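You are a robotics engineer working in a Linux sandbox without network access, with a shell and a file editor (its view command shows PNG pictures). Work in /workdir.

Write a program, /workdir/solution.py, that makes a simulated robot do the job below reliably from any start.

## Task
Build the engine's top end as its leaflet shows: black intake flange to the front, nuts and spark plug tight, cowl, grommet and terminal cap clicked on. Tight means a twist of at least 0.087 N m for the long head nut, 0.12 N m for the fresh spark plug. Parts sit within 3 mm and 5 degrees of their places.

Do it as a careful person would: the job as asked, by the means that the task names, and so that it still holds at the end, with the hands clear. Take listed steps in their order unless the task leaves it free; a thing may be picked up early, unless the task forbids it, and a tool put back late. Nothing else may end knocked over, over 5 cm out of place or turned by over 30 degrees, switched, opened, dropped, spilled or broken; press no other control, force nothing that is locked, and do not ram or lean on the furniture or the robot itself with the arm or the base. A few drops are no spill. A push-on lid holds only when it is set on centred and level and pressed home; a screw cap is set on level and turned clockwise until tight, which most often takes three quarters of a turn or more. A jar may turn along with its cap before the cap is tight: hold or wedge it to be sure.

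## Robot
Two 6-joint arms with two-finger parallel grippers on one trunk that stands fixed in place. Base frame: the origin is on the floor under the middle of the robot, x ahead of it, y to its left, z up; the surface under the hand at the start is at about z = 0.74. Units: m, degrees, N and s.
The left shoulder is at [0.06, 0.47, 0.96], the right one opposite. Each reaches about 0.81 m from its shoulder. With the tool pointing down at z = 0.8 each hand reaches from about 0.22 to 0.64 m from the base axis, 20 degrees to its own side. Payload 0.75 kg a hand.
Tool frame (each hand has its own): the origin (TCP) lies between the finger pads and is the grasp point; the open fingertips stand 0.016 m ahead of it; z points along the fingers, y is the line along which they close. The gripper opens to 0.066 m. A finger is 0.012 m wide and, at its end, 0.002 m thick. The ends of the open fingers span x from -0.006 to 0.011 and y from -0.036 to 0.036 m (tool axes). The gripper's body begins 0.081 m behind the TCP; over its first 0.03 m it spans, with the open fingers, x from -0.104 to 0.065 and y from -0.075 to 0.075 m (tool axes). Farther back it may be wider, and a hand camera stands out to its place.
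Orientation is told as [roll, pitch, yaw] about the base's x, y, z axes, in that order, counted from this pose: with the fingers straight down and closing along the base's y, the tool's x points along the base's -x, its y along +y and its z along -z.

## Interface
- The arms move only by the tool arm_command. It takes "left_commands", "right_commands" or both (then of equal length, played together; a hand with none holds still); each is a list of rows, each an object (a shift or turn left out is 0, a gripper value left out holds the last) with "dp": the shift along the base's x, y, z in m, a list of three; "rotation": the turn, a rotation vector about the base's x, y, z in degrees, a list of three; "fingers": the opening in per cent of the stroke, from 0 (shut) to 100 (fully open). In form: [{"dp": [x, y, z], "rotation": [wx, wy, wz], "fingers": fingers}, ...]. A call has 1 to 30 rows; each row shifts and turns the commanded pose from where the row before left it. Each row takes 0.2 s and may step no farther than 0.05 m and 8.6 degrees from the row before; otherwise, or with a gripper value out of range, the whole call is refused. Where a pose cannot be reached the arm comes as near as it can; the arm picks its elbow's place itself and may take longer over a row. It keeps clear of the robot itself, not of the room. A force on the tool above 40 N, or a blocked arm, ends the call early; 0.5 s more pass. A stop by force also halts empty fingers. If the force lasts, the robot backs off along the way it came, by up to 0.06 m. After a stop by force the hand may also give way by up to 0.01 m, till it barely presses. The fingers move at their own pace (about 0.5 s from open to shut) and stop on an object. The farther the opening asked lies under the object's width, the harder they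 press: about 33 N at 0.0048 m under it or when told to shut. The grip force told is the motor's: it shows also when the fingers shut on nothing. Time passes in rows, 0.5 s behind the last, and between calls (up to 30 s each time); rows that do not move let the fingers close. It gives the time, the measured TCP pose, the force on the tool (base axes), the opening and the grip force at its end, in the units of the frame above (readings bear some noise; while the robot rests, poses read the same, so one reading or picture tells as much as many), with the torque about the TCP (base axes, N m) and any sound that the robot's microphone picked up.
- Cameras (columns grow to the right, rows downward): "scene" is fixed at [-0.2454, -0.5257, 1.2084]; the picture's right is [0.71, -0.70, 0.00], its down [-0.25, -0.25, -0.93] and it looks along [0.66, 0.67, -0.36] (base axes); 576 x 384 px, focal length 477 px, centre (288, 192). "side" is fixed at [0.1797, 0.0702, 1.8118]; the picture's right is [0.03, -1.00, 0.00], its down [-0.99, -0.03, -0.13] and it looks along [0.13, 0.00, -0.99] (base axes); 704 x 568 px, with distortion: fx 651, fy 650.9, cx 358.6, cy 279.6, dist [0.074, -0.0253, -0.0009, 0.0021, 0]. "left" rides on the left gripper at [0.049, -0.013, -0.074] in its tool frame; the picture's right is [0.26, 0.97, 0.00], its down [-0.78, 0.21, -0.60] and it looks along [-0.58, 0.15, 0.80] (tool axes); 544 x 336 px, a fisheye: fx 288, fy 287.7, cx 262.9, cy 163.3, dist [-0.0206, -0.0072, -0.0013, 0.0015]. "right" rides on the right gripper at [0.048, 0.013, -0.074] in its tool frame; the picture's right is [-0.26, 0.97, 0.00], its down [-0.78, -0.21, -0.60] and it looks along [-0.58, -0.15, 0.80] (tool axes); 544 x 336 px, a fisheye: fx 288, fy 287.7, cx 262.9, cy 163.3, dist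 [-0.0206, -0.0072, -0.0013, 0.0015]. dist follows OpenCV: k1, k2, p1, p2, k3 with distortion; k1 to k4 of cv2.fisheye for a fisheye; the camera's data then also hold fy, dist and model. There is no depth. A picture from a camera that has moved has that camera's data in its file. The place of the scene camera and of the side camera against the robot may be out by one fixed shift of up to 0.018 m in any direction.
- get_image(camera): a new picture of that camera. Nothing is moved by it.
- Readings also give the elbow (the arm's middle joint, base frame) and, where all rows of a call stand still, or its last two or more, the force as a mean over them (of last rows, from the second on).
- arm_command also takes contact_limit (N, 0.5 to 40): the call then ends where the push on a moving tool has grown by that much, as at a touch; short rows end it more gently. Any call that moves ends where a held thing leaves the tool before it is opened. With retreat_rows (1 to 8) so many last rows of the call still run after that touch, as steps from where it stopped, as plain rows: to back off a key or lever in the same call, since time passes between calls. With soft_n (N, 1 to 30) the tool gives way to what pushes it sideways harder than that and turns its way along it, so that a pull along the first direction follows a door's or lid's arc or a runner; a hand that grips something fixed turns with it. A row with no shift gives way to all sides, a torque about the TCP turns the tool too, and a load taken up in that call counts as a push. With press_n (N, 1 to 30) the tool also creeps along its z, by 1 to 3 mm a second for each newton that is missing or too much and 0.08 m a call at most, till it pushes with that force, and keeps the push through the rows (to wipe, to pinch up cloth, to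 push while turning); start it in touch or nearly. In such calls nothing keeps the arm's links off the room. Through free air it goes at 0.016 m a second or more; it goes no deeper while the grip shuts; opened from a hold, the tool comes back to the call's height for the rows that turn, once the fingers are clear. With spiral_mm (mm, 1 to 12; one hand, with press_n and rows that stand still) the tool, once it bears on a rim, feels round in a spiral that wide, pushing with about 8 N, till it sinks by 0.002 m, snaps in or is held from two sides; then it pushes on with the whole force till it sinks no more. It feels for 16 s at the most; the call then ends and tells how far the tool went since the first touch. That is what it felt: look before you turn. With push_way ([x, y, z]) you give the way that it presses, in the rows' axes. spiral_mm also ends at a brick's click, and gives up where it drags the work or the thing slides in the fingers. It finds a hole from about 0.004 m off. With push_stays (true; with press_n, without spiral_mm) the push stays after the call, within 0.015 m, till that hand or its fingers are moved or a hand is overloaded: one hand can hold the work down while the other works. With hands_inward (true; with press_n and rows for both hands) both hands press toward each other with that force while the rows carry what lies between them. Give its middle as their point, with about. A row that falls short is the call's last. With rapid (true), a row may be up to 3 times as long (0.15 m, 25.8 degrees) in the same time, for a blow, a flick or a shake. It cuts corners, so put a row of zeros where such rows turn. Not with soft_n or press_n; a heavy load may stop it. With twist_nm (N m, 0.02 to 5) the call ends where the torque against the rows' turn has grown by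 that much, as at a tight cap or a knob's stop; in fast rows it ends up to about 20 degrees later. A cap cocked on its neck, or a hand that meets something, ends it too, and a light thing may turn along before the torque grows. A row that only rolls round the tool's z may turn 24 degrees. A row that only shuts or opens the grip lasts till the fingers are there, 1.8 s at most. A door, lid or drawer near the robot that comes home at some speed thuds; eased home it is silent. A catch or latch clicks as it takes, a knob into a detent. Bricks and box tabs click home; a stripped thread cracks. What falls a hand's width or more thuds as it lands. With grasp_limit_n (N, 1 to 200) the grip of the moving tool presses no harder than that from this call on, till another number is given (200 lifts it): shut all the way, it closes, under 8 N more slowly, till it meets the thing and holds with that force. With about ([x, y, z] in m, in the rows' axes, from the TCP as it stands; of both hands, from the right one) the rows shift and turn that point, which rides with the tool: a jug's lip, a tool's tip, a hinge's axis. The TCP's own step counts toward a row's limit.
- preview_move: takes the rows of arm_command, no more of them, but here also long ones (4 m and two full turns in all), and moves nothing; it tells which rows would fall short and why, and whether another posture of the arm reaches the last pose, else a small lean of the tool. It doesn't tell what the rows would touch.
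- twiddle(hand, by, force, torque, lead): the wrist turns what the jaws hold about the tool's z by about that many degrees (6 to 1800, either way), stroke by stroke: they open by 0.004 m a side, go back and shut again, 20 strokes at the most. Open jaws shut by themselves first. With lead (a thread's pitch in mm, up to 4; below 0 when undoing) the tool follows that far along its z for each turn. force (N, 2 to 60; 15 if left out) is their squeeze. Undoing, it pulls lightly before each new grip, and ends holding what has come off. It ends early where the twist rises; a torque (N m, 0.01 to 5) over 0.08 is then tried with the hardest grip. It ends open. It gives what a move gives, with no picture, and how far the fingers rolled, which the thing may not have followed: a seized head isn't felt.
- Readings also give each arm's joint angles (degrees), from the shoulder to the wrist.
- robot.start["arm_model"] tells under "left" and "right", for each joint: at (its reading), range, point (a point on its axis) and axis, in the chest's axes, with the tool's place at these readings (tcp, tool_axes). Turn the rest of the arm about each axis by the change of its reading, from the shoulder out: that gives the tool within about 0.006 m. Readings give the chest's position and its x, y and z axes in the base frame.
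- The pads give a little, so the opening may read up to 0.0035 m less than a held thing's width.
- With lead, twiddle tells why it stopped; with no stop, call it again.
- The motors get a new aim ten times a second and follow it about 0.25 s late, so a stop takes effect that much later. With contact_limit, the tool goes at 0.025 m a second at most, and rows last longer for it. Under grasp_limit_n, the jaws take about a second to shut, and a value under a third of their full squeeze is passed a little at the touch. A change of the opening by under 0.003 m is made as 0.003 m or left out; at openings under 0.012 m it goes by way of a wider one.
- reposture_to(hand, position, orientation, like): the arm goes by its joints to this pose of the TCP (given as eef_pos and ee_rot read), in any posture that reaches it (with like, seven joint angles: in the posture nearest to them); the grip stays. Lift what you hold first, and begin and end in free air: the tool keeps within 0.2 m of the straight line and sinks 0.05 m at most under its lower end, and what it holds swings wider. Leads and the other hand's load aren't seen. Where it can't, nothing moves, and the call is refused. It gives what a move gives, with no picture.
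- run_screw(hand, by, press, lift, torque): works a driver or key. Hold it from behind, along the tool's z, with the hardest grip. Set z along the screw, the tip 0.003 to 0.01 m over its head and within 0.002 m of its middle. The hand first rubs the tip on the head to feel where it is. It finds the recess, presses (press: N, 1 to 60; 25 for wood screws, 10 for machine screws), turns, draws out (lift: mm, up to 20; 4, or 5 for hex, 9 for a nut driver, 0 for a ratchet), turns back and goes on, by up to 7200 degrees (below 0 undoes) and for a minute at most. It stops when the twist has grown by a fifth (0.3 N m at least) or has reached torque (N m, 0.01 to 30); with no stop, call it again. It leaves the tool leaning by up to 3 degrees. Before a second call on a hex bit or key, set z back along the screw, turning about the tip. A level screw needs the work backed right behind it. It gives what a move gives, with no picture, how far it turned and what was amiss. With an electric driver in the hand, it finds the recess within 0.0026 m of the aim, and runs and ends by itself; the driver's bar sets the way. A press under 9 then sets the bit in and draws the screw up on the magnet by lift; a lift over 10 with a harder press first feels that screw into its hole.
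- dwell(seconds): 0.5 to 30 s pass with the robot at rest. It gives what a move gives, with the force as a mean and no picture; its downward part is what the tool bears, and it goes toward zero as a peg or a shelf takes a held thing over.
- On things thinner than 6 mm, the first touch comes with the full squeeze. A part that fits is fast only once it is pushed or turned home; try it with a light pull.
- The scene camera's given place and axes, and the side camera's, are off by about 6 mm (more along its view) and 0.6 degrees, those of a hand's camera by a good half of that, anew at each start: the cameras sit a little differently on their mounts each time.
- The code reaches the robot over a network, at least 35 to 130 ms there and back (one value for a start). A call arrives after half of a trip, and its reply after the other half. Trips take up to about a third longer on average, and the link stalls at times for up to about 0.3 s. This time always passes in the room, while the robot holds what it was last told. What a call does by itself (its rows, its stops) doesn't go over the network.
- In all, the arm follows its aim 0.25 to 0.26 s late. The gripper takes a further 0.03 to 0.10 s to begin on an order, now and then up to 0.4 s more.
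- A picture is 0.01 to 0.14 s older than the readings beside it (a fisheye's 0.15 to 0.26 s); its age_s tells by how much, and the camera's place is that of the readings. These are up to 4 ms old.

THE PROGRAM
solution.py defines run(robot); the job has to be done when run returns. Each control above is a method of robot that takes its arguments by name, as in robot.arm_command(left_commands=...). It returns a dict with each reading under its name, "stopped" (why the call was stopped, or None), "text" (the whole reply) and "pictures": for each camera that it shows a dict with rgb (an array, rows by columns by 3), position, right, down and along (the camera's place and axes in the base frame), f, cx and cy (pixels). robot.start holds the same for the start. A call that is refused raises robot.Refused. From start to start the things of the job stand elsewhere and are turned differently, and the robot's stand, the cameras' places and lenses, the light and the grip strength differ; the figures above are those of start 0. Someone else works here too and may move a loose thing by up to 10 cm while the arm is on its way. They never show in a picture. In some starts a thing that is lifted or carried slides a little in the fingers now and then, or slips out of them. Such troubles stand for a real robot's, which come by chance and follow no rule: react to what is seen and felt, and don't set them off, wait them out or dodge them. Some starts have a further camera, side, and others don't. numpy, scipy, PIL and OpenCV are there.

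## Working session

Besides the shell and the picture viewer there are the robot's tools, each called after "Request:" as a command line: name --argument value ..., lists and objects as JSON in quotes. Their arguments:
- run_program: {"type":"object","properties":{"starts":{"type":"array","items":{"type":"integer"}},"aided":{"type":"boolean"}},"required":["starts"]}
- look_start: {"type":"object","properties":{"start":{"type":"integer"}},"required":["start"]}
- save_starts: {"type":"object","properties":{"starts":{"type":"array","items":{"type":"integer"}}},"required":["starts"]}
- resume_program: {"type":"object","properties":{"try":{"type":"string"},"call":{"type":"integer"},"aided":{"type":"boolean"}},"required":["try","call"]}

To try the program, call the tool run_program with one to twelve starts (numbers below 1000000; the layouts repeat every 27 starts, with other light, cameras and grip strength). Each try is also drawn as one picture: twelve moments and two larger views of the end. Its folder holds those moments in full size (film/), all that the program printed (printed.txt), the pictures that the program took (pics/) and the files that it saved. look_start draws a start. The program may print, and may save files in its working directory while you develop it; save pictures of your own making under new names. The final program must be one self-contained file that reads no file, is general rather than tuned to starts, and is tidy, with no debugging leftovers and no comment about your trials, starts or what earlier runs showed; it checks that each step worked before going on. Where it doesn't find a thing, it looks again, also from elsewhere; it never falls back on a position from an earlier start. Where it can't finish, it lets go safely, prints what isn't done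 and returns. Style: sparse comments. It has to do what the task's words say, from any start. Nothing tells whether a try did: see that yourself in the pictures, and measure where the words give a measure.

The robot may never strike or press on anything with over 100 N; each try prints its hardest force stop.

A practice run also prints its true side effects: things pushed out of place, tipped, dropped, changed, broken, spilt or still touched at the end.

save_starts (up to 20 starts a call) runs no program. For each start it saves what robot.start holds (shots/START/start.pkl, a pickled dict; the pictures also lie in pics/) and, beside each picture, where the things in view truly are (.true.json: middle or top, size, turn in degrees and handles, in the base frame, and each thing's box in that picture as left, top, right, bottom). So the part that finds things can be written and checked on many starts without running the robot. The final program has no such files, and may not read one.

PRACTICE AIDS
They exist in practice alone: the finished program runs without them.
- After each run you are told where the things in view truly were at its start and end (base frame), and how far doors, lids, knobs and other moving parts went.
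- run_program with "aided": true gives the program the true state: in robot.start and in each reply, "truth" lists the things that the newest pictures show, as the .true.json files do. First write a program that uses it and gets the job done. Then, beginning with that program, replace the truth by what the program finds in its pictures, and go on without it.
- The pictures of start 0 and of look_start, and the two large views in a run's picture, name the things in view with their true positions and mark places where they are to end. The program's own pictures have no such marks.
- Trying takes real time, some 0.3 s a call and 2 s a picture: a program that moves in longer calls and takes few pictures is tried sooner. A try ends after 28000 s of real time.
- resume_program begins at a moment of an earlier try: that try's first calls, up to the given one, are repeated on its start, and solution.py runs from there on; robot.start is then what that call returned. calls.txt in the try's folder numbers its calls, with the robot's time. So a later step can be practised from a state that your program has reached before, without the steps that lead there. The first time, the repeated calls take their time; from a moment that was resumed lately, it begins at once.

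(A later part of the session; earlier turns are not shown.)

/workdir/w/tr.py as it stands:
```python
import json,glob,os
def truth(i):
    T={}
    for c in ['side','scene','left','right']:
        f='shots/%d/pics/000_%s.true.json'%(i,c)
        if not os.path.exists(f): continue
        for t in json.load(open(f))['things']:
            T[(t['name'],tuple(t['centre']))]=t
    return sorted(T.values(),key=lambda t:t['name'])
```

```bash
cd /workdir/runs/004_start0; ls . pics film | head -90; cat printed.txt | cut -c1-260 | head -130; head -20 calls.txt | cut -c1-200
```

```text
.:
00_leaf1.pkl
01_leaf2.pkl
02_leaf3.pkl
03_leaf4.pkl
04_leaf5.pkl
05_leaf6.pkl
06_leaf7.pkl
07_eng1.pkl
08_eng2.pkl
09_sc.pkl
10_sd.pkl
calls.txt
film
film.png
pics
printed.txt
solution.py

film:
00_0s.png
01_6s.png
02_11s.png
03_18s.png
04_24s.png
05_30s.png
06_35s.png
07_41s.png
08_46s.png
09_57s.png
10_63s.png
11_67s.png

pics:
000_left.json
000_left.png
000_right.json
000_right.png
000_scene.json
000_scene.png
000_side.json
000_side.png
003_right.json
003_right.png
005_right.json
005_right.png
008_right.json
008_right.png
010_right.json
010_right.png
012_right.json
012_right.png
014_right.json
014_right.png
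016_right.json
016_right.png
020_right.json
020_right.png
022_right.json
022_right.png
023_scene.json
023_scene.png
024_side.json
024_side.png
['Refused', 'start']
dict_keys(['stopped', 'text', 'time_s', 'left_eef_pos', 'left_ee_rot', 'left_force', 'left_torque', 'left_finger_gap', 'left_grip_force', 'left_joint angles', 'left_elbow', 'right_eef_pos', 'right_ee_rot', 'right_force', 'right_torque', 'right_finger_gap', 'ri
go left [0.33 0.35 1.02] [0, 0, 0] -> [0.3307, 0.3487, 1.022] [0.0, 0.2, -0.1] [2.8, -1.0, 0.4] 1.8
dict_keys(['stopped', 'text', 'time_s', 'left_eef_pos', 'left_ee_rot', 'left_force', 'left_torque', 'left_finger_gap', 'left_grip_force', 'left_joint angles', 'left_elbow', 'right_eef_pos', 'right_ee_rot', 'right_force', 'right_torque', 'right_finger_gap', 'ri
time_s: 1.8
left_eef_pos: [0.3307, 0.3487, 1.022]
left_ee_rot: [0.0, 0.2, -0.1]
left_force: [2.8, -1.0, 0.4]
left_torque: [0.02, 0.11, 0.02]
left_finger_gap: 0.0661
left_grip_force: 0.1
left_joint angles: [24.1, -11.1, 0.0, 109.6, 0.1, 81.8, 24.0]
left_elbow: [0.0601, 0.4701, 1.2661]
right_eef_pos: [0.3215, -0.1456, 1.0223]
right_ee_rot: [-0.7, 0.6, 0.2]
right_force: [0.0, -0.3, -0.7]
right_torque: [0.02, 0.01, 0.01]
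right_finger_gap: 0.0661
right_grip_force: 0.0
right_joint angles: [51.1, 12.0, 0.0, 81.7, 0.0, 87.2, 50.9]
right_elbow: [0.136, -0.3762, 1.241]
left joints allow a turn about the tool's z of: [190.0, -150.0]
chest position: [-0.0, -0.0, 0.9599]
chest axes: [[1.0, 0.0, 0.0], [0.0, 1.0, 0.0], [0.0, 0.0, 1.0]]
dict_keys([])
go right [ 0.5  -0.08  1.  ] [0, -10, 0] -> [0.4932, -0.081, 0.998] [0.0, -9.4, 0.2] [-1.8, -0.5, -0.6] 3.9
dict_keys(['stopped', 'text', 'taken', 'truth', 'pictures'])
taken
go right [ 0.56 -0.06  0.96] [0, -15, 0] -> [0.4944, -0.0809, 0.9967] [-0.1, -9.7, 0.2] [-1.0, -0.7, 1.3] 4.8
go right [0.56 0.04 0.96] [0, -15, 0] -> [0.4958, -0.0801, 0.995] [0.1, -9.8, 0.2] [0.4, 0.5, 0.7] 5.7
go right [0.56 0.14 0.96] [0, -15, 0] -> [0.4958, -0.0801, 0.995] [0.1, -9.8, 0.2] [0.0, 0.7, 0.7] 6.7
go right [0.59 0.14 0.9 ] [0, -15, 0] -> [0.4961, -0.0799, 0.9949] [0.1, -9.9, 0.2] [0.2, 0.4, 1.4] 7.6
go right [0.59 0.04 0.9 ] [0, -15, 0] -> [0.4965, -0.0795, 0.9935] [0.1, -9.9, 0.2] [-1.5, -1.1, 0.4] 8.5
go right [ 0.59 -0.06  0.9 ] [0, -15, 0] -> [0.4998, -0.0772, 0.9768] [-0.5, -9.6, 0.6] [2.8, 1.9, 0.2] 9.4
go right [ 0.45 -0.06  0.98] [0, 0, 0] -> [0.4513, -0.0614, 0.9753] [-0.5, -0.5, -0.2] [2.9, 3.7, -0.6] 10.6
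go right [0.43 0.03 0.95] [0, 0, 0] -> [0.45, -0.0615, 0.9739] [-0.5, -0.1, -0.2] [3.5, 4.5, -0.2] 11.4
go right [0.45 0.03 0.92] [0, 0, 0] -> [0.4503, -0.0585, 0.9837] [0.6, -1.1, -0.6] [-1.6, -3.1, 0.0] 12.3
[0.4504, -0.0584, 0.9836] [0.6, -1.1, -0.6] [-1.2, -1.4, 0.3] 13.5
[0.4504, -0.0584, 0.9836] [0.6, -1.1, -0.6] [-2.2, -1.8, 0.2] 14.3
[0.4504, -0.0584, 0.9836] [0.6, -1.1, -0.6] [-1.5, -2.8, 0.2] 15.1
[0.4504, -0.0584, 0.9836] [0.6, -1.1, -0.6] [-1.0, -1.0, 0.3] 15.9
[0.4504, -0.0584, 0.9836] [0.6, -1.1, -0.6] [-1.9, -1.6, -0.3] 16.7
[0.4504, -0.0584, 0.9836] [0.6, -1.1, -0.6] [-1.7, -1.7, -0.4] 17.5
step [0.001, 0, 0]
[0.4504, -0.0584, 0.9836] [0.6, -1.1, -0.6] [-0.6, -2.8, -0.3] [46.7, 55.6, 0.0, 14.4, -0.4, 108.9, 47.1]
[0.4505, -0.0582, 0.9827] [0.6, -1.1, -0.6] [-1.5, -0.8, 1.2] [46.7, 55.9, 0.0, 13.9, -0.4, 109.1, 47.1]
[0.4505, -0.0582, 0.9832] [0.6, -1.1, -0.6] [-1.8, -0.5, -0.1] [46.7, 56.1, 0.0, 13.3, -0.4, 109.4, 47.1]
[0.4505, -0.0581, 0.9829] [0.6, -1.1, -0.6] [-1.6, -1.4, 0.3] [46.7, 56.3, 0.0, 13.1, -0.4, 109.5, 47.1]
[0.4506, -0.0581, 0.9827] [0.6, -1.1, -0.6] [-1.1, -1.5, 0.5] [46.7, 56.4, 0.0, 12.9, -0.4, 109.5, 47.1]
[0.4508, -0.0583, 0.9825] [0.6, -1.1, -0.6] [-0.5, -1.1, -0.4] [46.6, 56.5, 0.0, 12.8, -0.4, 109.6, 47.0]
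[0.4514, -0.0581, 0.9821] [0.7, -1.2, -0.6] [-0.5, -0.5, 1.4] [46.6, 56.7, 0.0, 12.4, -0.4, 109.6, 47.0]
[0.4515, -0.0581, 0.9821] [0.7, -1.2, -0.6] [-1.1, -0.7, 0.1] [46.6, 56.7, 0.0, 12.4, -0.4, 109.6, 47.0]
[0.4517, -0.0584, 0.9816] [0.6, -1.1, -0.6] [-0.4, -0.5, 0.7] [46.5, 56.8, 0.0, 12.3, -0.4, 109.7, 46.9]
[0.4517, -0.0585, 0.9816] [0.6, -1.1, -0.6] [-0.8, -1.6, 1.2] [46.5, 56.8, 0.0, 12.3, -0.4, 109.7, 46.9]
step [-0.001, 0, 0]
[0.4517, -0.0585, 0.9816] [0.6, -1.1, -0.6] [-0.1, -1.3, -0.2] [46.5, 56.8, 0.0, 12.3, -0.4, 109.7, 46.9]
[0.4516, -0.0585, 0.9821] [0.7, -1.1, -0.6] [-0.8, -0.6, -0.2] [46.5, 56.8, 0.0, 12.2, -0.4, 109.8, 46.9]
[0.4514, -0.059, 0.9816] [0.5, -1.0, -0.6] [-1.2, -0.4, 0.0] [46.5, 56.9, 0.0, 12.2, -0.4, 109.9, 46.9]
[0.4514, -0.059, 0.9816] [0.5, -1.0, -0.6] [-0.1, -0.5, 0.6] [46.5, 56.9, 0.0, 12.2, -0.4, 109.9, 46.9]
[0.4514, -0.059, 0.9816] [0.5, -1.0, -0.6] [-0.2, -0.2, 1.0] [46.5, 56.9, 0.0, 12.1, -0.4, 109.9, 46.9]
[0.4507, -0.0597, 0.9668] [-0.7, 0.1, -0.5] [3.1, 4.3, -0.9] [46.5, 55.5, 0.0, 18.0, -0.4, 107.1, 46.9]
[0.4501, -0.0603, 0.9673] [-0.5, 0.0, -0.6] [5.6, 5.7, 0.8] [46.5, 53.8, 0.0, 21.1, -0.4, 105.5, 47.0]
[0.4492, -0.0605, 0.9684] [-0.5, -0.1, -0.6] [6.1, 6.8, 0.2] [46.6, 53.3, 0.0, 21.9, -0.4, 105.1, 47.1]
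[0.4482, -0.0603, 0.9684] [-0.5, 0.0, -0.6] [5.8, 6.7, 0.5] [46.7, 52.8, 0.0, 22.8, -0.4, 104.7, 47.1]
[0.4469, -0.0606, 0.9677] [-0.6, 0.0, -0.6] [6.3, 6.8, 1.6] [46.8, 52.0, 0.0, 24.5, -0.4, 103.9, 47.2]
step [0, 0.001, 0]
[0.4465, -0.0602, 0.9676] [-0.6, 0.0, -0.6] [4.4, 3.8, 0.6] [46.8, 52.0, 0.0, 24.5, -0.4, 103.9, 47.3]
[0.4465, -0.0592, 0.9735] [-0.1, -0.4, -0.6] [-1.2, -2.3, -0.9] [46.9, 52.0, 0.0, 23.4, -0.4, 104.4, 47.3]
[0.4467, -0.0581, 0.9802] [0.5, -0.9, -0.6] [-3.9, -3.1, -1.1] [46.9, 52.0, 0.0, 22.0, -0.4, 105.0, 47.4]
[0.4469, -0.0572, 0.9821] [0.6, -1.0, -0.6] [-4.5, -3.9, -1.3] [47.0, 53.1, 0.0, 19.6, -0.4, 106.2, 47.4]
[0.447, -0.0557, 0.9815] [0.5, -1.0, -0.6] [0.6, 0.5, 0.8] [47.1, 54.3, 0.0, 17.4, -0.4, 107.3, 47.5]
[0.4466, -0.0553, 0.9827] [0.6, -1.1, -0.6] [-3.0, -2.7, -1.0] [47.1, 54.6, 0.0, 16.4, -0.4, 107.8, 47.6]
[0.4463, -0.0549, 0.9825] [0.6, -1.1, -0.6] [-2.2, -2.3, 0.7] [47.2, 54.8, 0.0, 16.1, -0.4, 108.0, 47.6]
[0.4459, -0.0544, 0.982] [0.6, -1.0, -0.6] [-1.8, -2.4, 0.4] [47.3, 55.0, 0.0, 15.9, -0.4, 108.0, 47.7]
[0.4455, -0.054, 0.9816] [0.6, -1.0, -0.6] [-2.3, -2.4, -0.2] [47.3, 55.0, 0.0, 15.8, -0.4, 108.0, 47.7]
[0.4452, -0.0535, 0.9813] [0.6, -1.0, -0.6] [-2.7, -2.4, -0.5] [47.3, 55.1, 0.0, 15.8, -0.4, 108.0, 47.8]
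step [0, -0.001, 0]
[0.4452, -0.0535, 0.9818] [0.6, -1.0, -0.6] [-1.5, -3.3, 0.9] [47.3, 55.3, 0.0, 15.3, -0.4, 108.3, 47.8]
[0.4452, -0.0538, 0.9739] [-0.1, -0.5, -0.6] [2.5, 1.8, 0.0] [47.3, 55.3, 0.0, 16.8, -0.4, 107.6, 47.8]
[0.4445, -0.0544, 0.967] [-0.5, 0.0, -0.6] [5.4, 5.6, 1.0] [47.4, 54.3, 0.0, 20.3, -0.4, 105.8, 47.8]
[0.444, -0.055, 0.9666] [-0.5, -0.1, -0.6] [6.0, 6.4, 0.7] [47.4, 53.2, 0.0, 22.4, -0.4, 104.7, 47.8]
[0.4435, -0.0556, 0.9677] [-0.5, 0.0, -0.5] [5.7, 6.7, 1.0] [47.4, 52.7, 0.0, 23.3, -0.4, 104.4, 47.8]
[0.4429, -0.0563, 0.9667] [-0.6, 0.0, -0.5] [6.3, 6.8, 1.1] [47.4, 52.0, 0.0, 24.7, -0.4, 103.7, 47.8]
[0.4429, -0.0573, 0.9676] [-0.5, -0.1, -0.5] [7.1, 8.4, 1.5] [47.3, 51.4, 0.0, 25.6, -0.4, 103.3, 47.7]
[0.4428, -0.0583, 0.9671] [-0.5, 0.0, -0.5] [5.5, 6.2, 0.5] [47.2, 50.8, 0.0, 26.9, -0.4, 102.6, 47.6]
[0.4425, -0.0594, 0.9672] [-0.5, 0.0, -0.5] [7.0, 6.3, 1.9] [47.1, 50.3, 0.0, 28.0, -0.4, 102.2, 47.6]
[0.4433, -0.0602, 0.967] [-0.6, 0.0, -0.5] [6.6, 7.3, 1.5] [47.1, 50.3, 0.0, 28.0, -0.4, 102.1, 47.5]
step [0, 0, 0.001]
[0.4433, -0.0602, 0.967] [-0.6, 0.0, -0.5] [2.4, 1.9, -0.1] [47.1, 50.3, 0.0, 28.0, -0.4, 102.1, 47.5]
[0.4429, -0.0604, 0.9683] [-0.6, 0.0, -0.5] [-0.3, 0.3, -2.8] [47.1, 50.3, 0.0, 27.7, -0.4, 102.4, 47.5]
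[0.4429, -0.0604, 0.9683] [-0.6, 0.0, -0.5] [2.7, 2.2, -1.9] [47.1, 50.3, 0.0, 27.7, -0.4, 102.4, 47.5]
[0.4427, -0.0607, 0.9698] [-0.6, 0.0, -0.5] [-0.2, 0.0, -1.2] [47.1, 50.3, 0.0, 27.4, -0.4, 102.7, 47.5]
[0.4427, -0.0608, 0.972] [-0.5, -0.1, -0.5] [-0.4, 0.5, -1.3] [47.1, 50.3, 0.0, 27.0, -0.4, 103.1, 47.5]
[0.4427, -0.0608, 0.9745] [-0.4, -0.2, -0.6] [-2.2, -0.8, -2.5] [47.1, 50.3, 0.0, 26.5, -0.4, 103.4, 47.5]
[0.4431, -0.0611, 0.976] [-0.4, -0.2, -0.5] [-0.7, -1.4, -2.2] [47.0, 50.3, 0.0, 26.3, -0.4, 103.6, 47.4]
[0.4432, -0.0611, 0.9851] [0.3, -0.8, -0.6] [-3.9, -4.0, -2.0] [47.0, 50.3, 0.0, 24.4, -0.4, 104.6, 47.4]
[0.4432, -0.0611, 0.9863] [0.3, -0.8, -0.6] [-4.9, -4.2, -2.1] [47.0, 50.3, 0.0, 24.2, -0.4, 104.8, 47.4]
[0.4431, -0.0609, 0.9905] [0.6, -1.0, -0.6] [-4.6, -4.2, -2.9] [47.0, 50.3, 0.0, 23.3, -0.4, 105.3, 47.4]
step [0, 0, -0.001]
[0.4431, -0.0612, 0.9846] [0.1, -0.6, -0.6] [3.0, 3.5, 0.6] [47.0, 50.3, 0.0, 24.6, -0.4, 104.6, 47.4]
[0.4431, -0.0613, 0.9842] [0.1, -0.6, -0.6] [-0.2, 0.7, 0.5] [47.0, 50.3, 0.0, 24.6, -0.4, 104.6, 47.4]
[0.4431, -0.061, 0.9829] [0.1, -0.6, -0.6] [2.8, 3.8, 2.4] [47.0, 50.3, 0.0, 24.8, -0.4, 104.4, 47.4]
[0.4436, -0.0608, 0.9821] [0.1, -0.6, -0.6] [4.0, 3.5, 2.0] [47.0, 50.3, 0.0, 25.0, -0.4, 104.2, 47.4]
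[0.4434, -0.0612, 0.9746] [-0.3, -0.2, -0.5] [3.4, 3.9, 0.8] [47.0, 50.3, 0.0, 26.5, -0.4, 103.3, 47.4]
[0.4437, -0.0609, 0.9741] [-0.3, -0.3, -0.5] [5.8, 5.0, 2.1] [47.0, 50.3, 0.0, 26.6, -0.4, 103.2, 47.4]
[0.4437, -0.0609, 0.9741] [-0.3, -0.3, -0.5] [3.5, 3.0, 0.0] [47.0, 50.3, 0.0, 26.6, -0.4, 103.1, 47.4]
[0.4437, -0.0603, 0.9727] [-0.3, -0.3, -0.5] [5.1, 4.6, 2.2] [47.0, 50.3, 0.0, 26.9, -0.4, 102.9, 47.4]
[0.4437, -0.0607, 0.9686] [-0.5, -0.1, -0.5] [6.5, 6.7, 1.6] [47.0, 50.2, 0.0, 27.8, -0.4, 102.3, 47.4]
[0.4437, -0.0607, 0.9668] [-0.6, 0.0, -0.5] [7.6, 7.0, 1.1] [47.0, 50.2, 0.0, 28.3, -0.4, 102.0, 47.4]
1 1.8 s arm_command
2 3.9 s arm_command
3 4.0 s get_image
4 4.8 s arm_command
5 4.9 s get_image
6 5.7 s arm_command
7 5.8 s get_image
8 6.7 s arm_command
9 6.8 s get_image
10 7.6 s arm_command
11 7.7 s get_image
12 8.5 s arm_command
13 8.6 s get_image
14 9.4 s arm_command
15 9.5 s get_image
16 10.6 s arm_command
17 11.4 s arm_command
18 11.5 s get_image
19 12.3 s arm_command
20 12.4 s get_image
```

View /workdir/runs/004_start0/film.png

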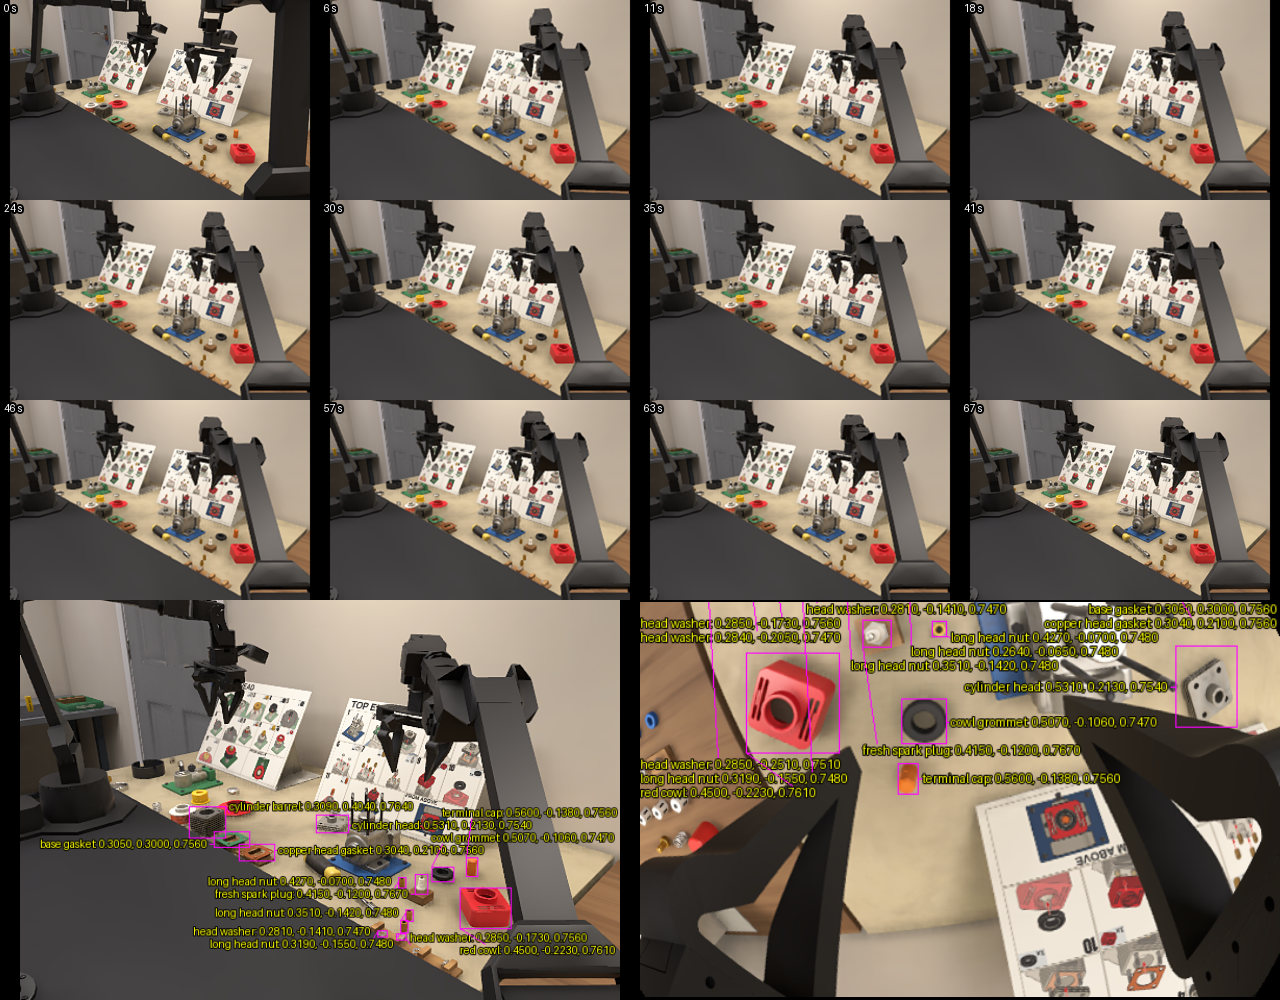

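```bash
cd /workdir && python3 -c "
import sys; sys.path.insert(0,'w')
from tr import *
import numpy as np,pickle
for i in range(40):
    s=pickle.load(open('shots/%d/start.pkl'%i,'rb'))
    T=truth(i)
    W=[t['centre'] for t in T if t['name']=='head washer']
    m=s['arm_model']
    sd=s['pictures']['side']; sc=s['pictures']['scene']
    print(i,m['left']['point'][1],m['right']['point'][1],s['chest position'],np.round(np.median(W,0)[:2],3),s['left_eef_pos'],s['right_eef_pos'],'side',np.round(sd['position'],2),round(sd['f']),sd['rgb'].shape[:2],'sc',np.round(sc['position'],2), s['pictures']['left']['f'],s['pictures']['left']['cx'],s['pictures']['left']['rgb'].shape[:2])
"
```

```text
0 [0.06, 0.47, 0.0] [0.06, -0.47, 0.0] [-0.0, -0.0, 0.9599] [ 0.284 -0.189] [0.3696, 0.1932, 1.0217] [0.3215, -0.1456, 1.0223] side [0.18 0.07 1.81] 651 (568, 704) sc [-0.25 -0.53  1.21] 288.0 262.9 (336, 544)
1 [0.06, 0.47, 0.0] [0.06, -0.47, 0.0] [0.0001, 0.0001, 0.96] [ 0.285 -0.202] [0.2753, 0.0869, 1.0922] [0.2719, -0.0973, 1.0618] side [ 0.56 -0.07  2.1 ] 761 (568, 704) sc [ 0.02 -0.69  1.22] 288.0 262.9 (336, 544)
2 [0.06, 0.47, 0.0] [0.06, -0.47, 0.0] [-0.0001, -0.0, 0.9599] [ 0.385 -0.239] [0.3295, 0.1251, 1.0219] [0.3226, -0.1428, 1.064] side [0.29 0.18 1.74] 510 (568, 704) sc [ 0.37 -0.81  1.16] 288.0 262.9 (336, 544)
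3 [0.06, 0.47, 0.0] [0.06, -0.47, 0.0] [-0.0001, 0.0001, 0.96] [ 0.285 -0.202] [0.3263, 0.1336, 1.0548] [0.3161, -0.1564, 1.0803] side [0.42 0.25 1.77] 563 (568, 704) sc [ 0.11 -0.75  1.08] 288.0 262.9 (336, 544)
4 [0.06, 0.47, 0.0] [0.06, -0.47, 0.0] [0.0, -0.0001, 0.9598] [ 0.335 -0.245] [0.3419, 0.0863, 1.0208] [0.3453, -0.2348, 1.0451] side [0.22 0.12 1.75] 536 (568, 704) sc [ 0.05 -0.74  1.15] 288.0 262.9 (336, 544)
5 [0.06, 0.47, 0.0] [0.06, -0.47, 0.0] [0.0, -0.0001, 0.96] [ 0.285 -0.245] [0.2828, 0.0559, 1.0576] [0.2638, -0.1171, 1.0894] side [ 0.39 -0.35  1.72] 586 (568, 704) sc [ 0.04 -0.77  1.18] 288.0 262.9 (336, 544)
6 [0.06, 0.47, 0.0] [0.06, -0.47, 0.0] [0.0, -0.0001, 0.96] [ 0.286 -0.231] [0.2807, 0.0655, 1.0526] [0.3104, -0.1683, 1.1046] side [0.18 0.2  2.11] 761 (568, 704) sc [ 0.18 -0.78  1.17] 288.0 262.9 (336, 544)
7 [0.06, 0.47, 0.0] [0.06, -0.47, 0.0] [-0.0, -0.0002, 0.9601] [ 0.384 -0.306] [0.277, 0.0824, 1.0669] [0.4128, -0.289, 1.022] side [0.12 0.29 2.06] 761 (568, 704) sc [ 0.02 -0.77  1.14] 288.0 262.9 (336, 544)
8 [0.06, 0.47, 0.0] [0.06, -0.47, 0.0] [-0.0001, 0.0001, 0.96] [ 0.335 -0.195] [0.3224, 0.1422, 1.0532] [0.322, -0.1446, 1.058] side [0.24 0.23 1.75] 505 (568, 704) sc [ 0.2  -0.77  1.11] 288.0 262.9 (336, 544)
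9 [0.06, 0.47, 0.0] [0.06, -0.47, 0.0] [-0.0001, 0.0001, 0.9599] [ 0.335 -0.3  ] [0.3486, 0.0475, 1.0204] [0.3913, -0.3085, 1.05] side [ 0.03 -0.13  1.78] 559 (568, 704) sc [ 0.01 -1.14  1.39] 288.0 262.9 (336, 544)
10 [0.06, 0.47, 0.0] [0.06, -0.47, 0.0] [-0.0002, 0.0001, 0.9602] [ 0.335 -0.189] [0.3181, 0.1542, 1.0223] [0.325, -0.1362, 1.0214] side [0.53 0.28 1.76] 584 (568, 704) sc [ 0.19 -0.77  1.12] 288.0 262.9 (336, 544)
11 [0.06, 0.47, 0.0] [0.06, -0.47, 0.0] [-0.0, 0.0, 0.9599] [ 0.285 -0.088] [0.3825, 0.2421, 1.0588] [0.3493, -0.0456, 1.0205] side [-0.06  0.22  2.05] 761 (568, 704) sc [ 0.17 -0.6   1.25] 288.0 262.9 (336, 544)
12 [0.06, 0.47, 0.0] [0.06, -0.47, 0.0] [-0.0001, -0.0001, 0.96] [ 0.335 -0.202] [0.3261, 0.1359, 1.0223] [0.26, -0.1255, 1.0965] side [0.18 0.25 1.72] 572 (568, 704) sc [-0.2  -0.49  1.17] 288.0 262.9 (336, 544)
13 [0.06, 0.47, 0.0] [0.06, -0.47, 0.0] [-0.0, 0.0001, 0.9602] [ 0.335 -0.201] [0.3385, 0.0989, 1.0214] [0.3062, -0.1767, 1.0711] side [0.54 0.18 2.14] 761 (568, 704) sc [ 0.12 -0.71  1.27] 288.0 262.9 (336, 544)
14 [0.06, 0.47, 0.0] [0.06, -0.47, 0.0] [0.0, -0.0003, 0.9599] [ 0.385 -0.138] [0.2957, 0.195, 1.1126] [0.2772, -0.0804, 1.0761] side [ 0.29 -0.13  1.75] 560 (568, 704) sc [ 0.06 -0.63  1.18] 288.0 262.9 (336, 544)
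15 [0.06, 0.47, 0.0] [0.06, -0.47, 0.0] [-0.0, -0.0002, 0.9599] [ 0.285 -0.151] [0.3071, 0.1755, 1.1087] [0.2685, -0.1062, 1.068] side [0.52 0.18 1.76] 596 (568, 704) sc [0.04 1.19 1.24] 288.0 262.9 (336, 544)
16 [0.06, 0.47, 0.0] [0.06, -0.47, 0.0] [0.0, -0.0001, 0.9603] [ 0.335 -0.245] [0.3453, 0.0704, 1.021] [0.3656, -0.1998, 1.0224] side [0.42 0.2  1.74] 715 (568, 704) sc [ 0.12 -0.77  1.16] 288.0 262.9 (336, 544)
17 [0.06, 0.47, 0.0] [0.06, -0.47, 0.0] [-0.0001, -0.0001, 0.9599] [ 0.435 -0.188] [0.3226, 0.1442, 1.0224] [0.3225, -0.7217, 1.0692] side [ 0.17 -0.29  1.91] 761 (568, 704) sc [0.14 0.7  1.29] 288.0 262.9 (336, 544)
18 [0.06, 0.47, 0.0] [0.06, -0.47, 0.0] [-0.0, -0.0, 0.9601] [ 0.335 -0.245] [0.3439, 0.0769, 1.0211] [0.318, -0.1524, 1.0614] side [ 0.44 -0.14  1.76] 536 (568, 704) sc [-0.32 -1.3   1.53] 288.0 262.9 (336, 544)
19 [0.06, 0.47, 0.0] [0.06, -0.47, 0.0] [-0.0001, 0.0, 0.9599] [ 0.335 -0.189] [0.3172, 0.1543, 1.022] [0.269, -0.1041, 1.0682] side [0.21 0.27 1.73] 562 (568, 704) sc [ 0.21 -0.75  1.21] 288.0 262.9 (336, 544)
20 [0.06, 0.47, 0.0] [0.06, -0.47, 0.0] [-0.0001, 0.0001, 0.9602] [ 0.385 -0.188] [0.3267, 0.1335, 1.0222] [0.3277, -0.1296, 1.0223] side [0.31 0.22 1.75] 682 (568, 704) sc [ 0.18 -0.71  1.21] 288.0 262.9 (336, 544)
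21 [0.06, 0.47, 0.0] [0.06, -0.47, 0.0] [-0.0, 0.0001, 0.9597] [ 0.285 -0.2  ] [0.3251, 0.1375, 1.0481] [0.267, -0.1099, 1.0605] side [0.01 0.36 2.07] 761 (568, 704) sc [-0.22 -0.53  1.23] 288.0 262.9 (336, 544)
22 [0.06, 0.47, 0.0] [0.06, -0.47, 0.0] [0.0001, 0.0002, 0.96] [ 0.335 -0.252] [0.3377, 0.1022, 1.0216] [0.3193, -0.1493, 1.0218] side [0.05 0.29 2.08] 761 (568, 704) sc [ 0.22 -0.77  1.26] 288.0 262.9 (336, 544)
23 [0.06, 0.47, 0.0] [0.06, -0.47, 0.0] [-0.0, 0.0002, 0.9601] [ 0.285 -0.252] [0.331, 0.1213, 1.0218] [0.3067, -0.1741, 1.109] side [0.26 0.08 2.15] 761 (568, 704) sc [ 0.04 -0.74  1.26] 288.0 262.9 (336, 544)
24 [0.06, 0.47, 0.0] [0.06, -0.47, 0.0] [0.0002, -0.0001, 0.9601] [ 0.336 -0.106] [0.3454, 0.2349, 1.0908] [0.3399, -0.0894, 1.0214] side [0.5  0.19 1.76] 701 (568, 704) sc [ 0.28 -0.67  1.08] 288.0 262.9 (336, 544)
25 [0.06, 0.47, 0.0] [0.06, -0.47, 0.0] [-0.0, 0.0001, 0.96] [ 0.335 -0.188] [0.2656, 0.1147, 1.0888] [0.3264, -0.1334, 1.0222] side [0.24 0.11 1.77] 574 (568, 704) sc [ 0.16 -0.76  1.15] 288.0 262.9 (336, 544)
26 [0.06, 0.47, 0.0] [0.06, -0.47, 0.0] [-0.0, 0.0001, 0.9599] [ 0.285 -0.151] [0.372, 0.1879, 1.0217] [0.2763, -0.0812, 1.0917] side [0.04 0.26 2.09] 761 (568, 704) sc [ 0.16 -0.71  1.08] 288.0 262.9 (336, 544)
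27 [0.06, 0.47, 0.0] [0.06, -0.47, 0.0] [0.0001, -0.0001, 0.9599] [ 0.284 -0.189] [0.2612, 0.1237, 1.087] [0.2662, -0.1118, 1.0726] side [0.63 0.2  1.75] 594 (568, 704) sc [-0.02 -0.65  1.27] 288.0 262.9 (336, 544)
28 [0.06, 0.47, 0.0] [0.06, -0.47, 0.0] [0.0, 0.0, 0.96] [ 0.285 -0.202] [0.3246, 0.1382, 1.0218] [0.2587, -0.1287, 1.1017] side [-0.    0.03  1.71] 745 (568, 704) sc [ 0.05 -0.72  1.18] 288.0 262.9 (336, 544)
29 [0.06, 0.47, 0.0] [0.06, -0.47, 0.0] [0.0002, 0.0001, 0.96] [ 0.385 -0.239] [0.2795, 0.0702, 1.0817] [0.2658, -0.1125, 1.0655] side [ 0.31 -0.12  1.76] 723 (568, 704) sc [ 0.08 -0.73  1.1 ] 288.0 262.9 (336, 544)
30 [0.06, 0.47, 0.0] [0.06, -0.47, 0.0] [0.0001, -0.0002, 0.9599] [ 0.285 -0.202] [0.3185, 0.1515, 1.0221] [0.3144, -0.1602, 1.0968] side [0.09 0.16 1.74] 613 (568, 704) sc [-0.23 -0.5   1.23] 288.0 262.9 (336, 544)
31 [0.06, 0.47, 0.0] [0.06, -0.47, 0.0] [-0.0, -0.0002, 0.9599] [ 0.335 -0.245] [0.3315, 0.1215, 1.0215] [0.36, -0.2588, 1.0226] side [ 0.17 -0.    1.75] 715 (568, 704) sc [0.13 1.05 1.39] 288.0 262.9 (336, 544)
32 [0.06, 0.47, 0.0] [0.06, -0.47, 0.0] [0.0002, -0.0001, 0.9599] [ 0.285 -0.245] [0.3282, 0.1294, 1.0217] [0.3195, -0.1495, 1.022] side [0.02 0.11 2.09] 761 (568, 704) sc [ 0.08 -0.81  1.12] 288.0 262.9 (336, 544)
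33 [0.06, 0.47, 0.0] [0.06, -0.47, 0.0] [-0.0001, 0.0, 0.9599] [ 0.286 -0.231] [0.3383, 0.0985, 1.0215] [0.3939, -0.2395, 1.0221] side [0.18 0.07 1.77] 616 (568, 704) sc [ 0.04 -0.73  1.18] 288.0 262.9 (336, 544)
34 [0.06, 0.47, 0.0] [0.06, -0.47, 0.0] [-0.0001, 0.0001, 0.9599] [ 0.384 -0.306] [0.2816, 0.0621, 1.0663] [0.3705, -0.2726, 1.0451] side [0.3  0.06 1.78] 552 (568, 704) sc [ 0.25 -0.8   1.29] 288.0 262.9 (336, 544)
35 [0.06, 0.47, 0.0] [0.06, -0.47, 0.0] [-0.0001, -0.0, 0.9602] [ 0.335 -0.195] [0.3254, 0.1359, 1.0221] [0.3209, -0.147, 1.0225] side [0.51 0.18 1.77] 654 (568, 704) sc [ 0.11 -0.75  1.08] 288.0 262.9 (336, 544)
36 [0.06, 0.47, 0.0] [0.06, -0.47, 0.0] [0.0, 0.0, 0.9602] [ 0.335 -0.3  ] [0.3382, 0.0987, 1.021] [0.3473, -0.2315, 1.0526] side [0.5  0.05 1.84] 556 (568, 704) sc [ 0.06 -0.85  1.13] 288.0 262.9 (336, 544)
37 [0.06, 0.47, 0.0] [0.06, -0.47, 0.0] [0.0002, -0.0, 0.9602] [ 0.335 -0.189] [0.3358, 0.1083, 1.0475] [0.3093, -0.171, 1.104] side [0.19 0.28 1.74] 553 (568, 704) sc [ 0.31 -0.78  1.17] 288.0 262.9 (336, 544)
38 [0.06, 0.47, 0.0] [0.06, -0.47, 0.0] [0.0001, 0.0, 0.9599] [ 0.285 -0.088] [0.3436, 0.3138, 1.0771] [0.2841, -0.0463, 1.0413] side [0.16 0.4  1.71] 590 (568, 704) sc [ 0.24 -0.62  1.21] 288.0 262.9 (336, 544)
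39 [0.06, 0.47, 0.0] [0.06, -0.47, 0.0] [0.0001, 0.0002, 0.9601] [ 0.335 -0.202] [0.3307, 0.1241, 1.0225] [0.3699, -0.1913, 1.022] side [0.05 0.23 2.06] 761 (568, 704) sc [ 0.09 -0.7   1.12] 288.0 262.9 (336, 544)
```

```bash
cd /workdir && cat > w/kin.py <<'EOF'
import numpy as np
from scipy.spatial.transform import Rotation as Rot
R0=np.diag([-1.,1.,-1.])
def rot_of(rpy): return Rot.from_euler('xyz',rpy,degrees=True).as_matrix()@R0
def rv(w): return Rot.from_rotvec(w).as_matrix()
J=[0,1,3,4,5,6]
def fk_poe(m,q):
    R=np.eye(3);t=np.zeros(3)
    for k,j in enumerate(J):
        a=np.array(m['axis'][j]);a/=np.linalg.norm(a);p=np.array(m['point'][j])
        Rj=rv(a*np.radians(q[k]-m['at'][j]))
        t=t+R@(p-Rj@p);R=R@Rj
    return R@np.array(m['tcp'])+t+[0,0,0.96], R@np.array(m['tool_axes']).T
EOF
python3 -c "
import sys; sys.path.insert(0,'w')
from kin import *
import pickle
np.set_printoptions(precision=4,suppress=True)
for i in (0,1,2,17):
  s=pickle.load(open('shots/%d/start.pkl'%i,'rb'))
  for h in ('left','right'):
    m=s['arm_model'][h]
    P=np.array(m['point'])
    print(i,h,np.linalg.norm(P[3]-P[1]),np.linalg.norm(P[5]-P[3]),np.linalg.norm(m['tcp']-P[5]),*fk_poe(m,[0,0,0,0,0,0])[0].round(4),fk_poe(m,[0,0,0,0,0,0])[1].round(3).ravel(), fk_poe(m,[0,0,90,0,0,0])[0])
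s=pickle.load(open('shots/0/start.pkl','rb'))
m=s['arm_model']['right']
print(fk_poe(m,[47.0, 50.2,  28.3, -0.4, 102.0, 47.4])[0],[0.4437, -0.0607, 0.9668])
print(fk_poe(m,[46.7, 55.6, 14.4, -0.4, 108.9, 47.1])[0],[0.4504, -0.0584, 0.9836])
print(fk_poe(s['arm_model']['left'],[24.1, -11.1, 109.6, 0.1, 81.8, 24.0])[0],[0.3307, 0.3487, 1.022])
r=pickle.load(open('runs/004_start0/00_leaf1.pkl','rb'));print(r['taken'],r['truth'][:2] if isinstance(r['truth'],list) else r['truth'])
"
python3 -c "
import cv2
a=cv2.imread('/workdir/shots/0/pics/000_side.png')[0:120,170:470]
b=cv2.imread('/workdir/shots/1/pics/000_scene.png')[30:270,360:576]
cv2.imwrite('/workdir/w/a.png',cv2.resize(a,None,fx=4,fy=4,interpolation=cv2.INTER_CUBIC))
cv2.imwrite('/workdir/w/b.png',cv2.resize(b,None,fx=4,fy=4,interpolation=cv2.INTER_CUBIC))
"
```

```text
0 left 0.30586104688240373 0.300030815084051 0.19973404817406573 0.1195 0.4701 1.7598 [ 1.     0.001 -0.001 -0.001  1.    -0.     0.001 -0.     1.   ] [0.6193 0.4701 1.26  ]
0 right 0.305864970207443 0.30010188269985916 0.19972566184644377 0.1195 -0.4701 1.7598 [ 1.    -0.001 -0.001  0.001  1.    -0.     0.001  0.     1.   ] [ 0.6193 -0.47    1.26  ]
1 left 0.3058522682603482 0.30000956651413635 0.1997252612966121 0.1195 0.47 1.7597 [ 1.     0.001 -0.001 -0.001  1.    -0.     0.001  0.     1.   ] [0.6192 0.47   1.2601]
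1 right 0.3058426065805744 0.2999702318564294 0.19972005407569865 0.1196 -0.47 1.7597 [ 1.    -0.001 -0.001  0.001  1.     0.     0.001 -0.     1.   ] [ 0.6193 -0.47    1.2599]
2 left 0.30585259521540764 0.29999769999118325 0.19973287160605288 0.1196 0.4701 1.7597 [ 1.     0.001 -0.001 -0.001  1.     0.     0.001  0.     1.   ] [0.6193 0.47   1.26  ]
2 right 0.3059078619453904 0.30000289998598345 0.19971965351462034 0.1196 -0.4699 1.7598 [ 1.    -0.001 -0.001  0.001  1.     0.     0.001 -0.     1.   ] [ 0.6193 -0.47    1.2601]
17 left 0.3058672260965532 0.2999766157552952 0.19972165631197836 0.1195 0.47 1.7597 [ 1.     0.001 -0.001 -0.001  1.    -0.     0.001  0.     1.   ] [0.6192 0.47   1.26  ]
17 right 0.3058558810943481 0.3000074165749907 0.19978633586909791 0.1196 -0.47 1.7598 [ 1.    -0.001 -0.001  0.001  1.     0.     0.001 -0.     1.   ] [ 0.6194 -0.47    1.26  ]
[ 0.4436 -0.0607  0.9664] [0.4437, -0.0607, 0.9668]
[ 0.4499 -0.0583  0.9833] [0.4504, -0.0584, 0.9836]
[0.3304 0.3487 1.0217] [0.3307, 0.3487, 1.022]
 [{'name': 'base gasket', 'centre': [0.305, 0.3, 0.756], 'size': [0.06, 0.056, 0.002], 'yaw': -90.0, 'tilt': 0, 'foot_top_z': [0.755, 0.756]}, {'name': 'cylinder barrel', 'centre': [0.309, 0.404, 0.764], 'size': [0.064, 0.064, 0.048], 'yaw': -166.0, 'tilt': 0, 'foot_top_z': [0.74, 0.788]}]
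```

View /workdir/w/b.png

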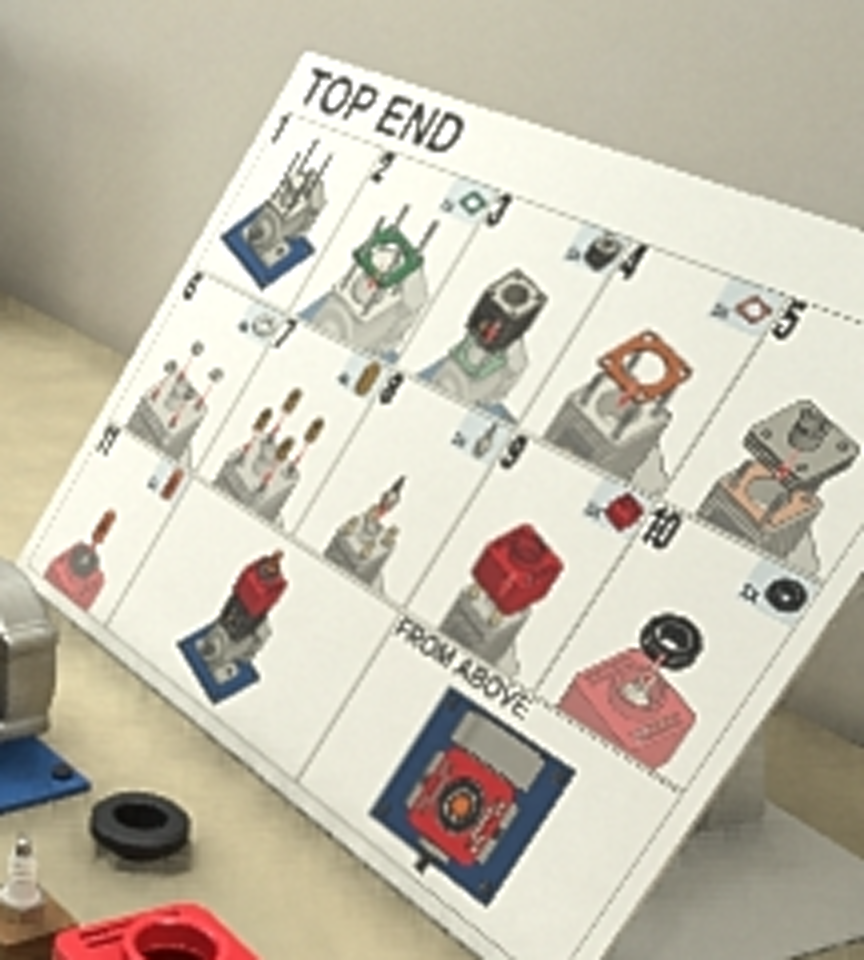

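```bash
cd /workdir && cat > w/base1.py <<'EOF'
import numpy as np, cv2, pickle, time
from scipy.spatial.transform import Rotation as Rot
np.set_printoptions(precision=4,suppress=True,linewidth=200)
R0=np.diag([-1.,1.,-1.])
def rot_of(rpy): return Rot.from_euler('xyz',rpy,degrees=True).as_matrix()@R0
def rpy_of(R): return Rot.from_matrix(R@R0).as_euler('xyz',degrees=True)
def Rx(a): c,s=np.cos(a),np.sin(a); return np.array([[1,0,0],[0,c,-s],[0,s,c]])
def Ry(a): c,s=np.cos(a),np.sin(a); return np.array([[c,0,s],[0,1,0],[-s,0,c]])
def Rz(a): c,s=np.cos(a),np.sin(a); return np.array([[c,-s,0],[s,c,0],[0,0,1]])
SH={'left':np.array([.06,.47,.96]),'right':np.array([.06,-.47,.96])}
SG={'left':-1,'right':1}
UP=np.array([.05955,0,.3]); FORE=.3; HAND=.19972
def fk(h,q):
    g=SG[h]
    A=Rz(g*q[0])@Ry(q[1]); p=SH[h]+A@UP
    A=A@Ry(q[2]); p=p+A[:,2]*FORE
    A=A@Rz(g*q[3])@Ry(q[4])@Rz(g*q[5])
    return p+A[:,2]*HAND,A
def ik(h,p,R):
    g=SG[h]; w=np.array(p)-R[:,2]*HAND-SH[h]
    az=np.arctan2(w[1],w[0]); r=np.hypot(w[0],w[1]); d=np.linalg.norm(w); L=np.linalg.norm(UP); b=np.arctan2(UP[0],UP[2])
    c=(d*d-L*L-FORE**2)/(2*L*FORE)
    if abs(c)>1: return None
    e=np.arccos(c)
    q1=np.arctan2(r,w[2])-np.arctan2(FORE*np.sin(e),L+FORE*np.cos(e))-b
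    q2=e+b
    M=(Rz(az)@Ry(q1+q2)).T@R
    q4=np.arccos(np.clip(M[2,2],-1,1)); q3=np.arctan2(M[1,2],M[0,2]); q5=np.arctan2(M[2,1],-M[2,0])
    if abs(q3)>np.pi/2+.3:
        q3-=np.pi*np.sign(q3); q5-=np.pi*np.sign(q5); q4=-q4
    return np.array([g*az,q1,q2,g*q3,q4,g*q5])
def tool(az,tilt,roll=0):
    return Rz(np.radians(az))@Ry(-np.radians(tilt))@Rz(np.radians(roll))@R0
def azim(h,p): return np.degrees(np.arctan2(p[1]-SH[h][1],p[0]-SH[h][0]))
class Bot:
    def __init__(s,robot):
        s.r=robot; s.last=dict(robot.start); s.n=0
        s.c={h:s.pose(h) for h in SH}
    def pose(s,h):
        return np.array(s.last[h+'_eef_pos']),rot_of(s.last[h+'_ee_rot'])
    def q(s,h): return ik(h,*s.pose(h))
    def cmd(s,h,rows,**kw):
        s.last=s.r.arm_command(**{h+'_commands':rows},**kw)
        return s.last
    def go(s,h,p,Rb=None,step=0.03,fingers=None,quiet=False,n=1,**kw):
        p0,Ra=s.c[h]
        Rb=Ra if Rb is None else Rb
        q=ik(h,p,Rb)
        if q is None or np.degrees(q[2])<25:
            print('UNREACHABLE',h,p); return False
        w=Rot.from_matrix(Rb@Ra.T).as_rotvec(degrees=True); d=np.array(p)-p0
        n=int(max(n,np.ceil(np.linalg.norm(d)/step),np.ceil(np.linalg.norm(w)/8)))
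        rows=[dict(dp=list(d/n),rotation=list(w/n)) for _ in range(n)]
        if fingers is not None: rows[0]['fingers']=fingers
        while rows:
            s.cmd(h,rows[:30],**kw); rows=rows[30:]
            if s.last['stopped']: print('STOP',s.last['stopped']); break
        s.c[h]=(np.array(p,float),Rb)
        if not quiet: print('go',h,np.round(p,4),'err',(s.pose(h)[0]-p)*1e3,'dq',np.degrees(s.q(h)-q).round(2),s.last[h+'_force'],s.last['time_s'])
        return True
    def goq(s,h,q,n=None,**kw):
        q0=ik(h,*s.c[h]); n=n or int(max(1,np.ceil(np.degrees(np.abs(q-q0)).max()/4)))
        rows=[];p0,Ra=s.c[h]
        for i in range(1,n+1):
            p,R=fk(h,q0+(q-q0)*i/n)
            rows.append(dict(dp=list(p-p0),rotation=list(Rot.from_matrix(R@Ra.T).as_rotvec(degrees=True)))); p0,Ra=p,R
        while rows:
            s.cmd(h,rows[:30],**kw); rows=rows[30:]
            if s.last['stopped']: print('STOP',s.last['stopped']); break
        s.c[h]=(p0,Ra)
    def pic(s,cam,name):
        s.r.dwell(seconds=0.5)
        r=s.r.get_image(camera=cam)
        pickle.dump({**s.last,**r},open('%02d_%s.pkl'%(s.n,name),'wb'))
        s.n+=1
        return r
EOF
python3 -c "
exec(open('w/base1.py').read())
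s=pickle.load(open('shots/0/start.pkl','rb'))
for h in SH:
    q=ik(h,s[h+'_eef_pos'],rot_of(s[h+'_ee_rot'])); print(np.degrees(q),s['arm_model'][h]['at'],fk(h,q)[0])
"
cat w/base1.py > solution.py; cat >> solution.py <<'EOF'
def run(robot):
    b=Bot(robot); h='right'
    b.go('left',[0.3,0.4,1.0],tool(0,0))
    p=np.array([0.45,-0.05,0.95]); b.go(h,p,tool(azim(h,p),25))
    q0=ik(h,*b.c[h]); print(np.degrees(q0))
    out=[]
    for j in range(6):
        print('joint',j)
        seq=list(np.arange(0.25,2.01,.25))+list(np.arange(1.75,-2.01,-.25))+list(np.arange(-1.75,.01,.25))
        l=[]
        for a in seq:
            q=q0.copy(); q[j]+=np.radians(a); b.goq(h,q,1)
            l.append(np.degrees(b.q(h)-q0)); out.append((j,a,dict(b.last)))
        l=np.array(l)
        print(' '.join('%.2f:%.2f'%(a,x) for a,x in zip(seq,l[:,j]))); print('others',l.min(0).round(2),l.max(0).round(2))
    pickle.dump(out,open('hyst.pkl','wb'))
    r=robot.reposture_to(hand=h,position=list(p),orientation=list(rpy_of(tool(azim(h,p),25))))
    print(r['text']); b.last=r; print(np.degrees(b.q(h)-q0))
    print(robot.preview_move(right_commands=[dict(dp=[0.3,0,0])]))
EOF
```

```text
[41.7949 11.8068 82.0316  0.0076 87.2246 41.5896] [41.8, 11.8, 0.0, 82.01, 0.02, 87.25, 41.56] [0.3696 0.1932 1.0217]
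[51.1528 11.9309 81.7407 -0.0527 87.1871 50.9528] [51.14, 11.95, 0.0, 81.73, 0.02, 87.24, 50.89] [ 0.3215 -0.1456  1.0223]
```

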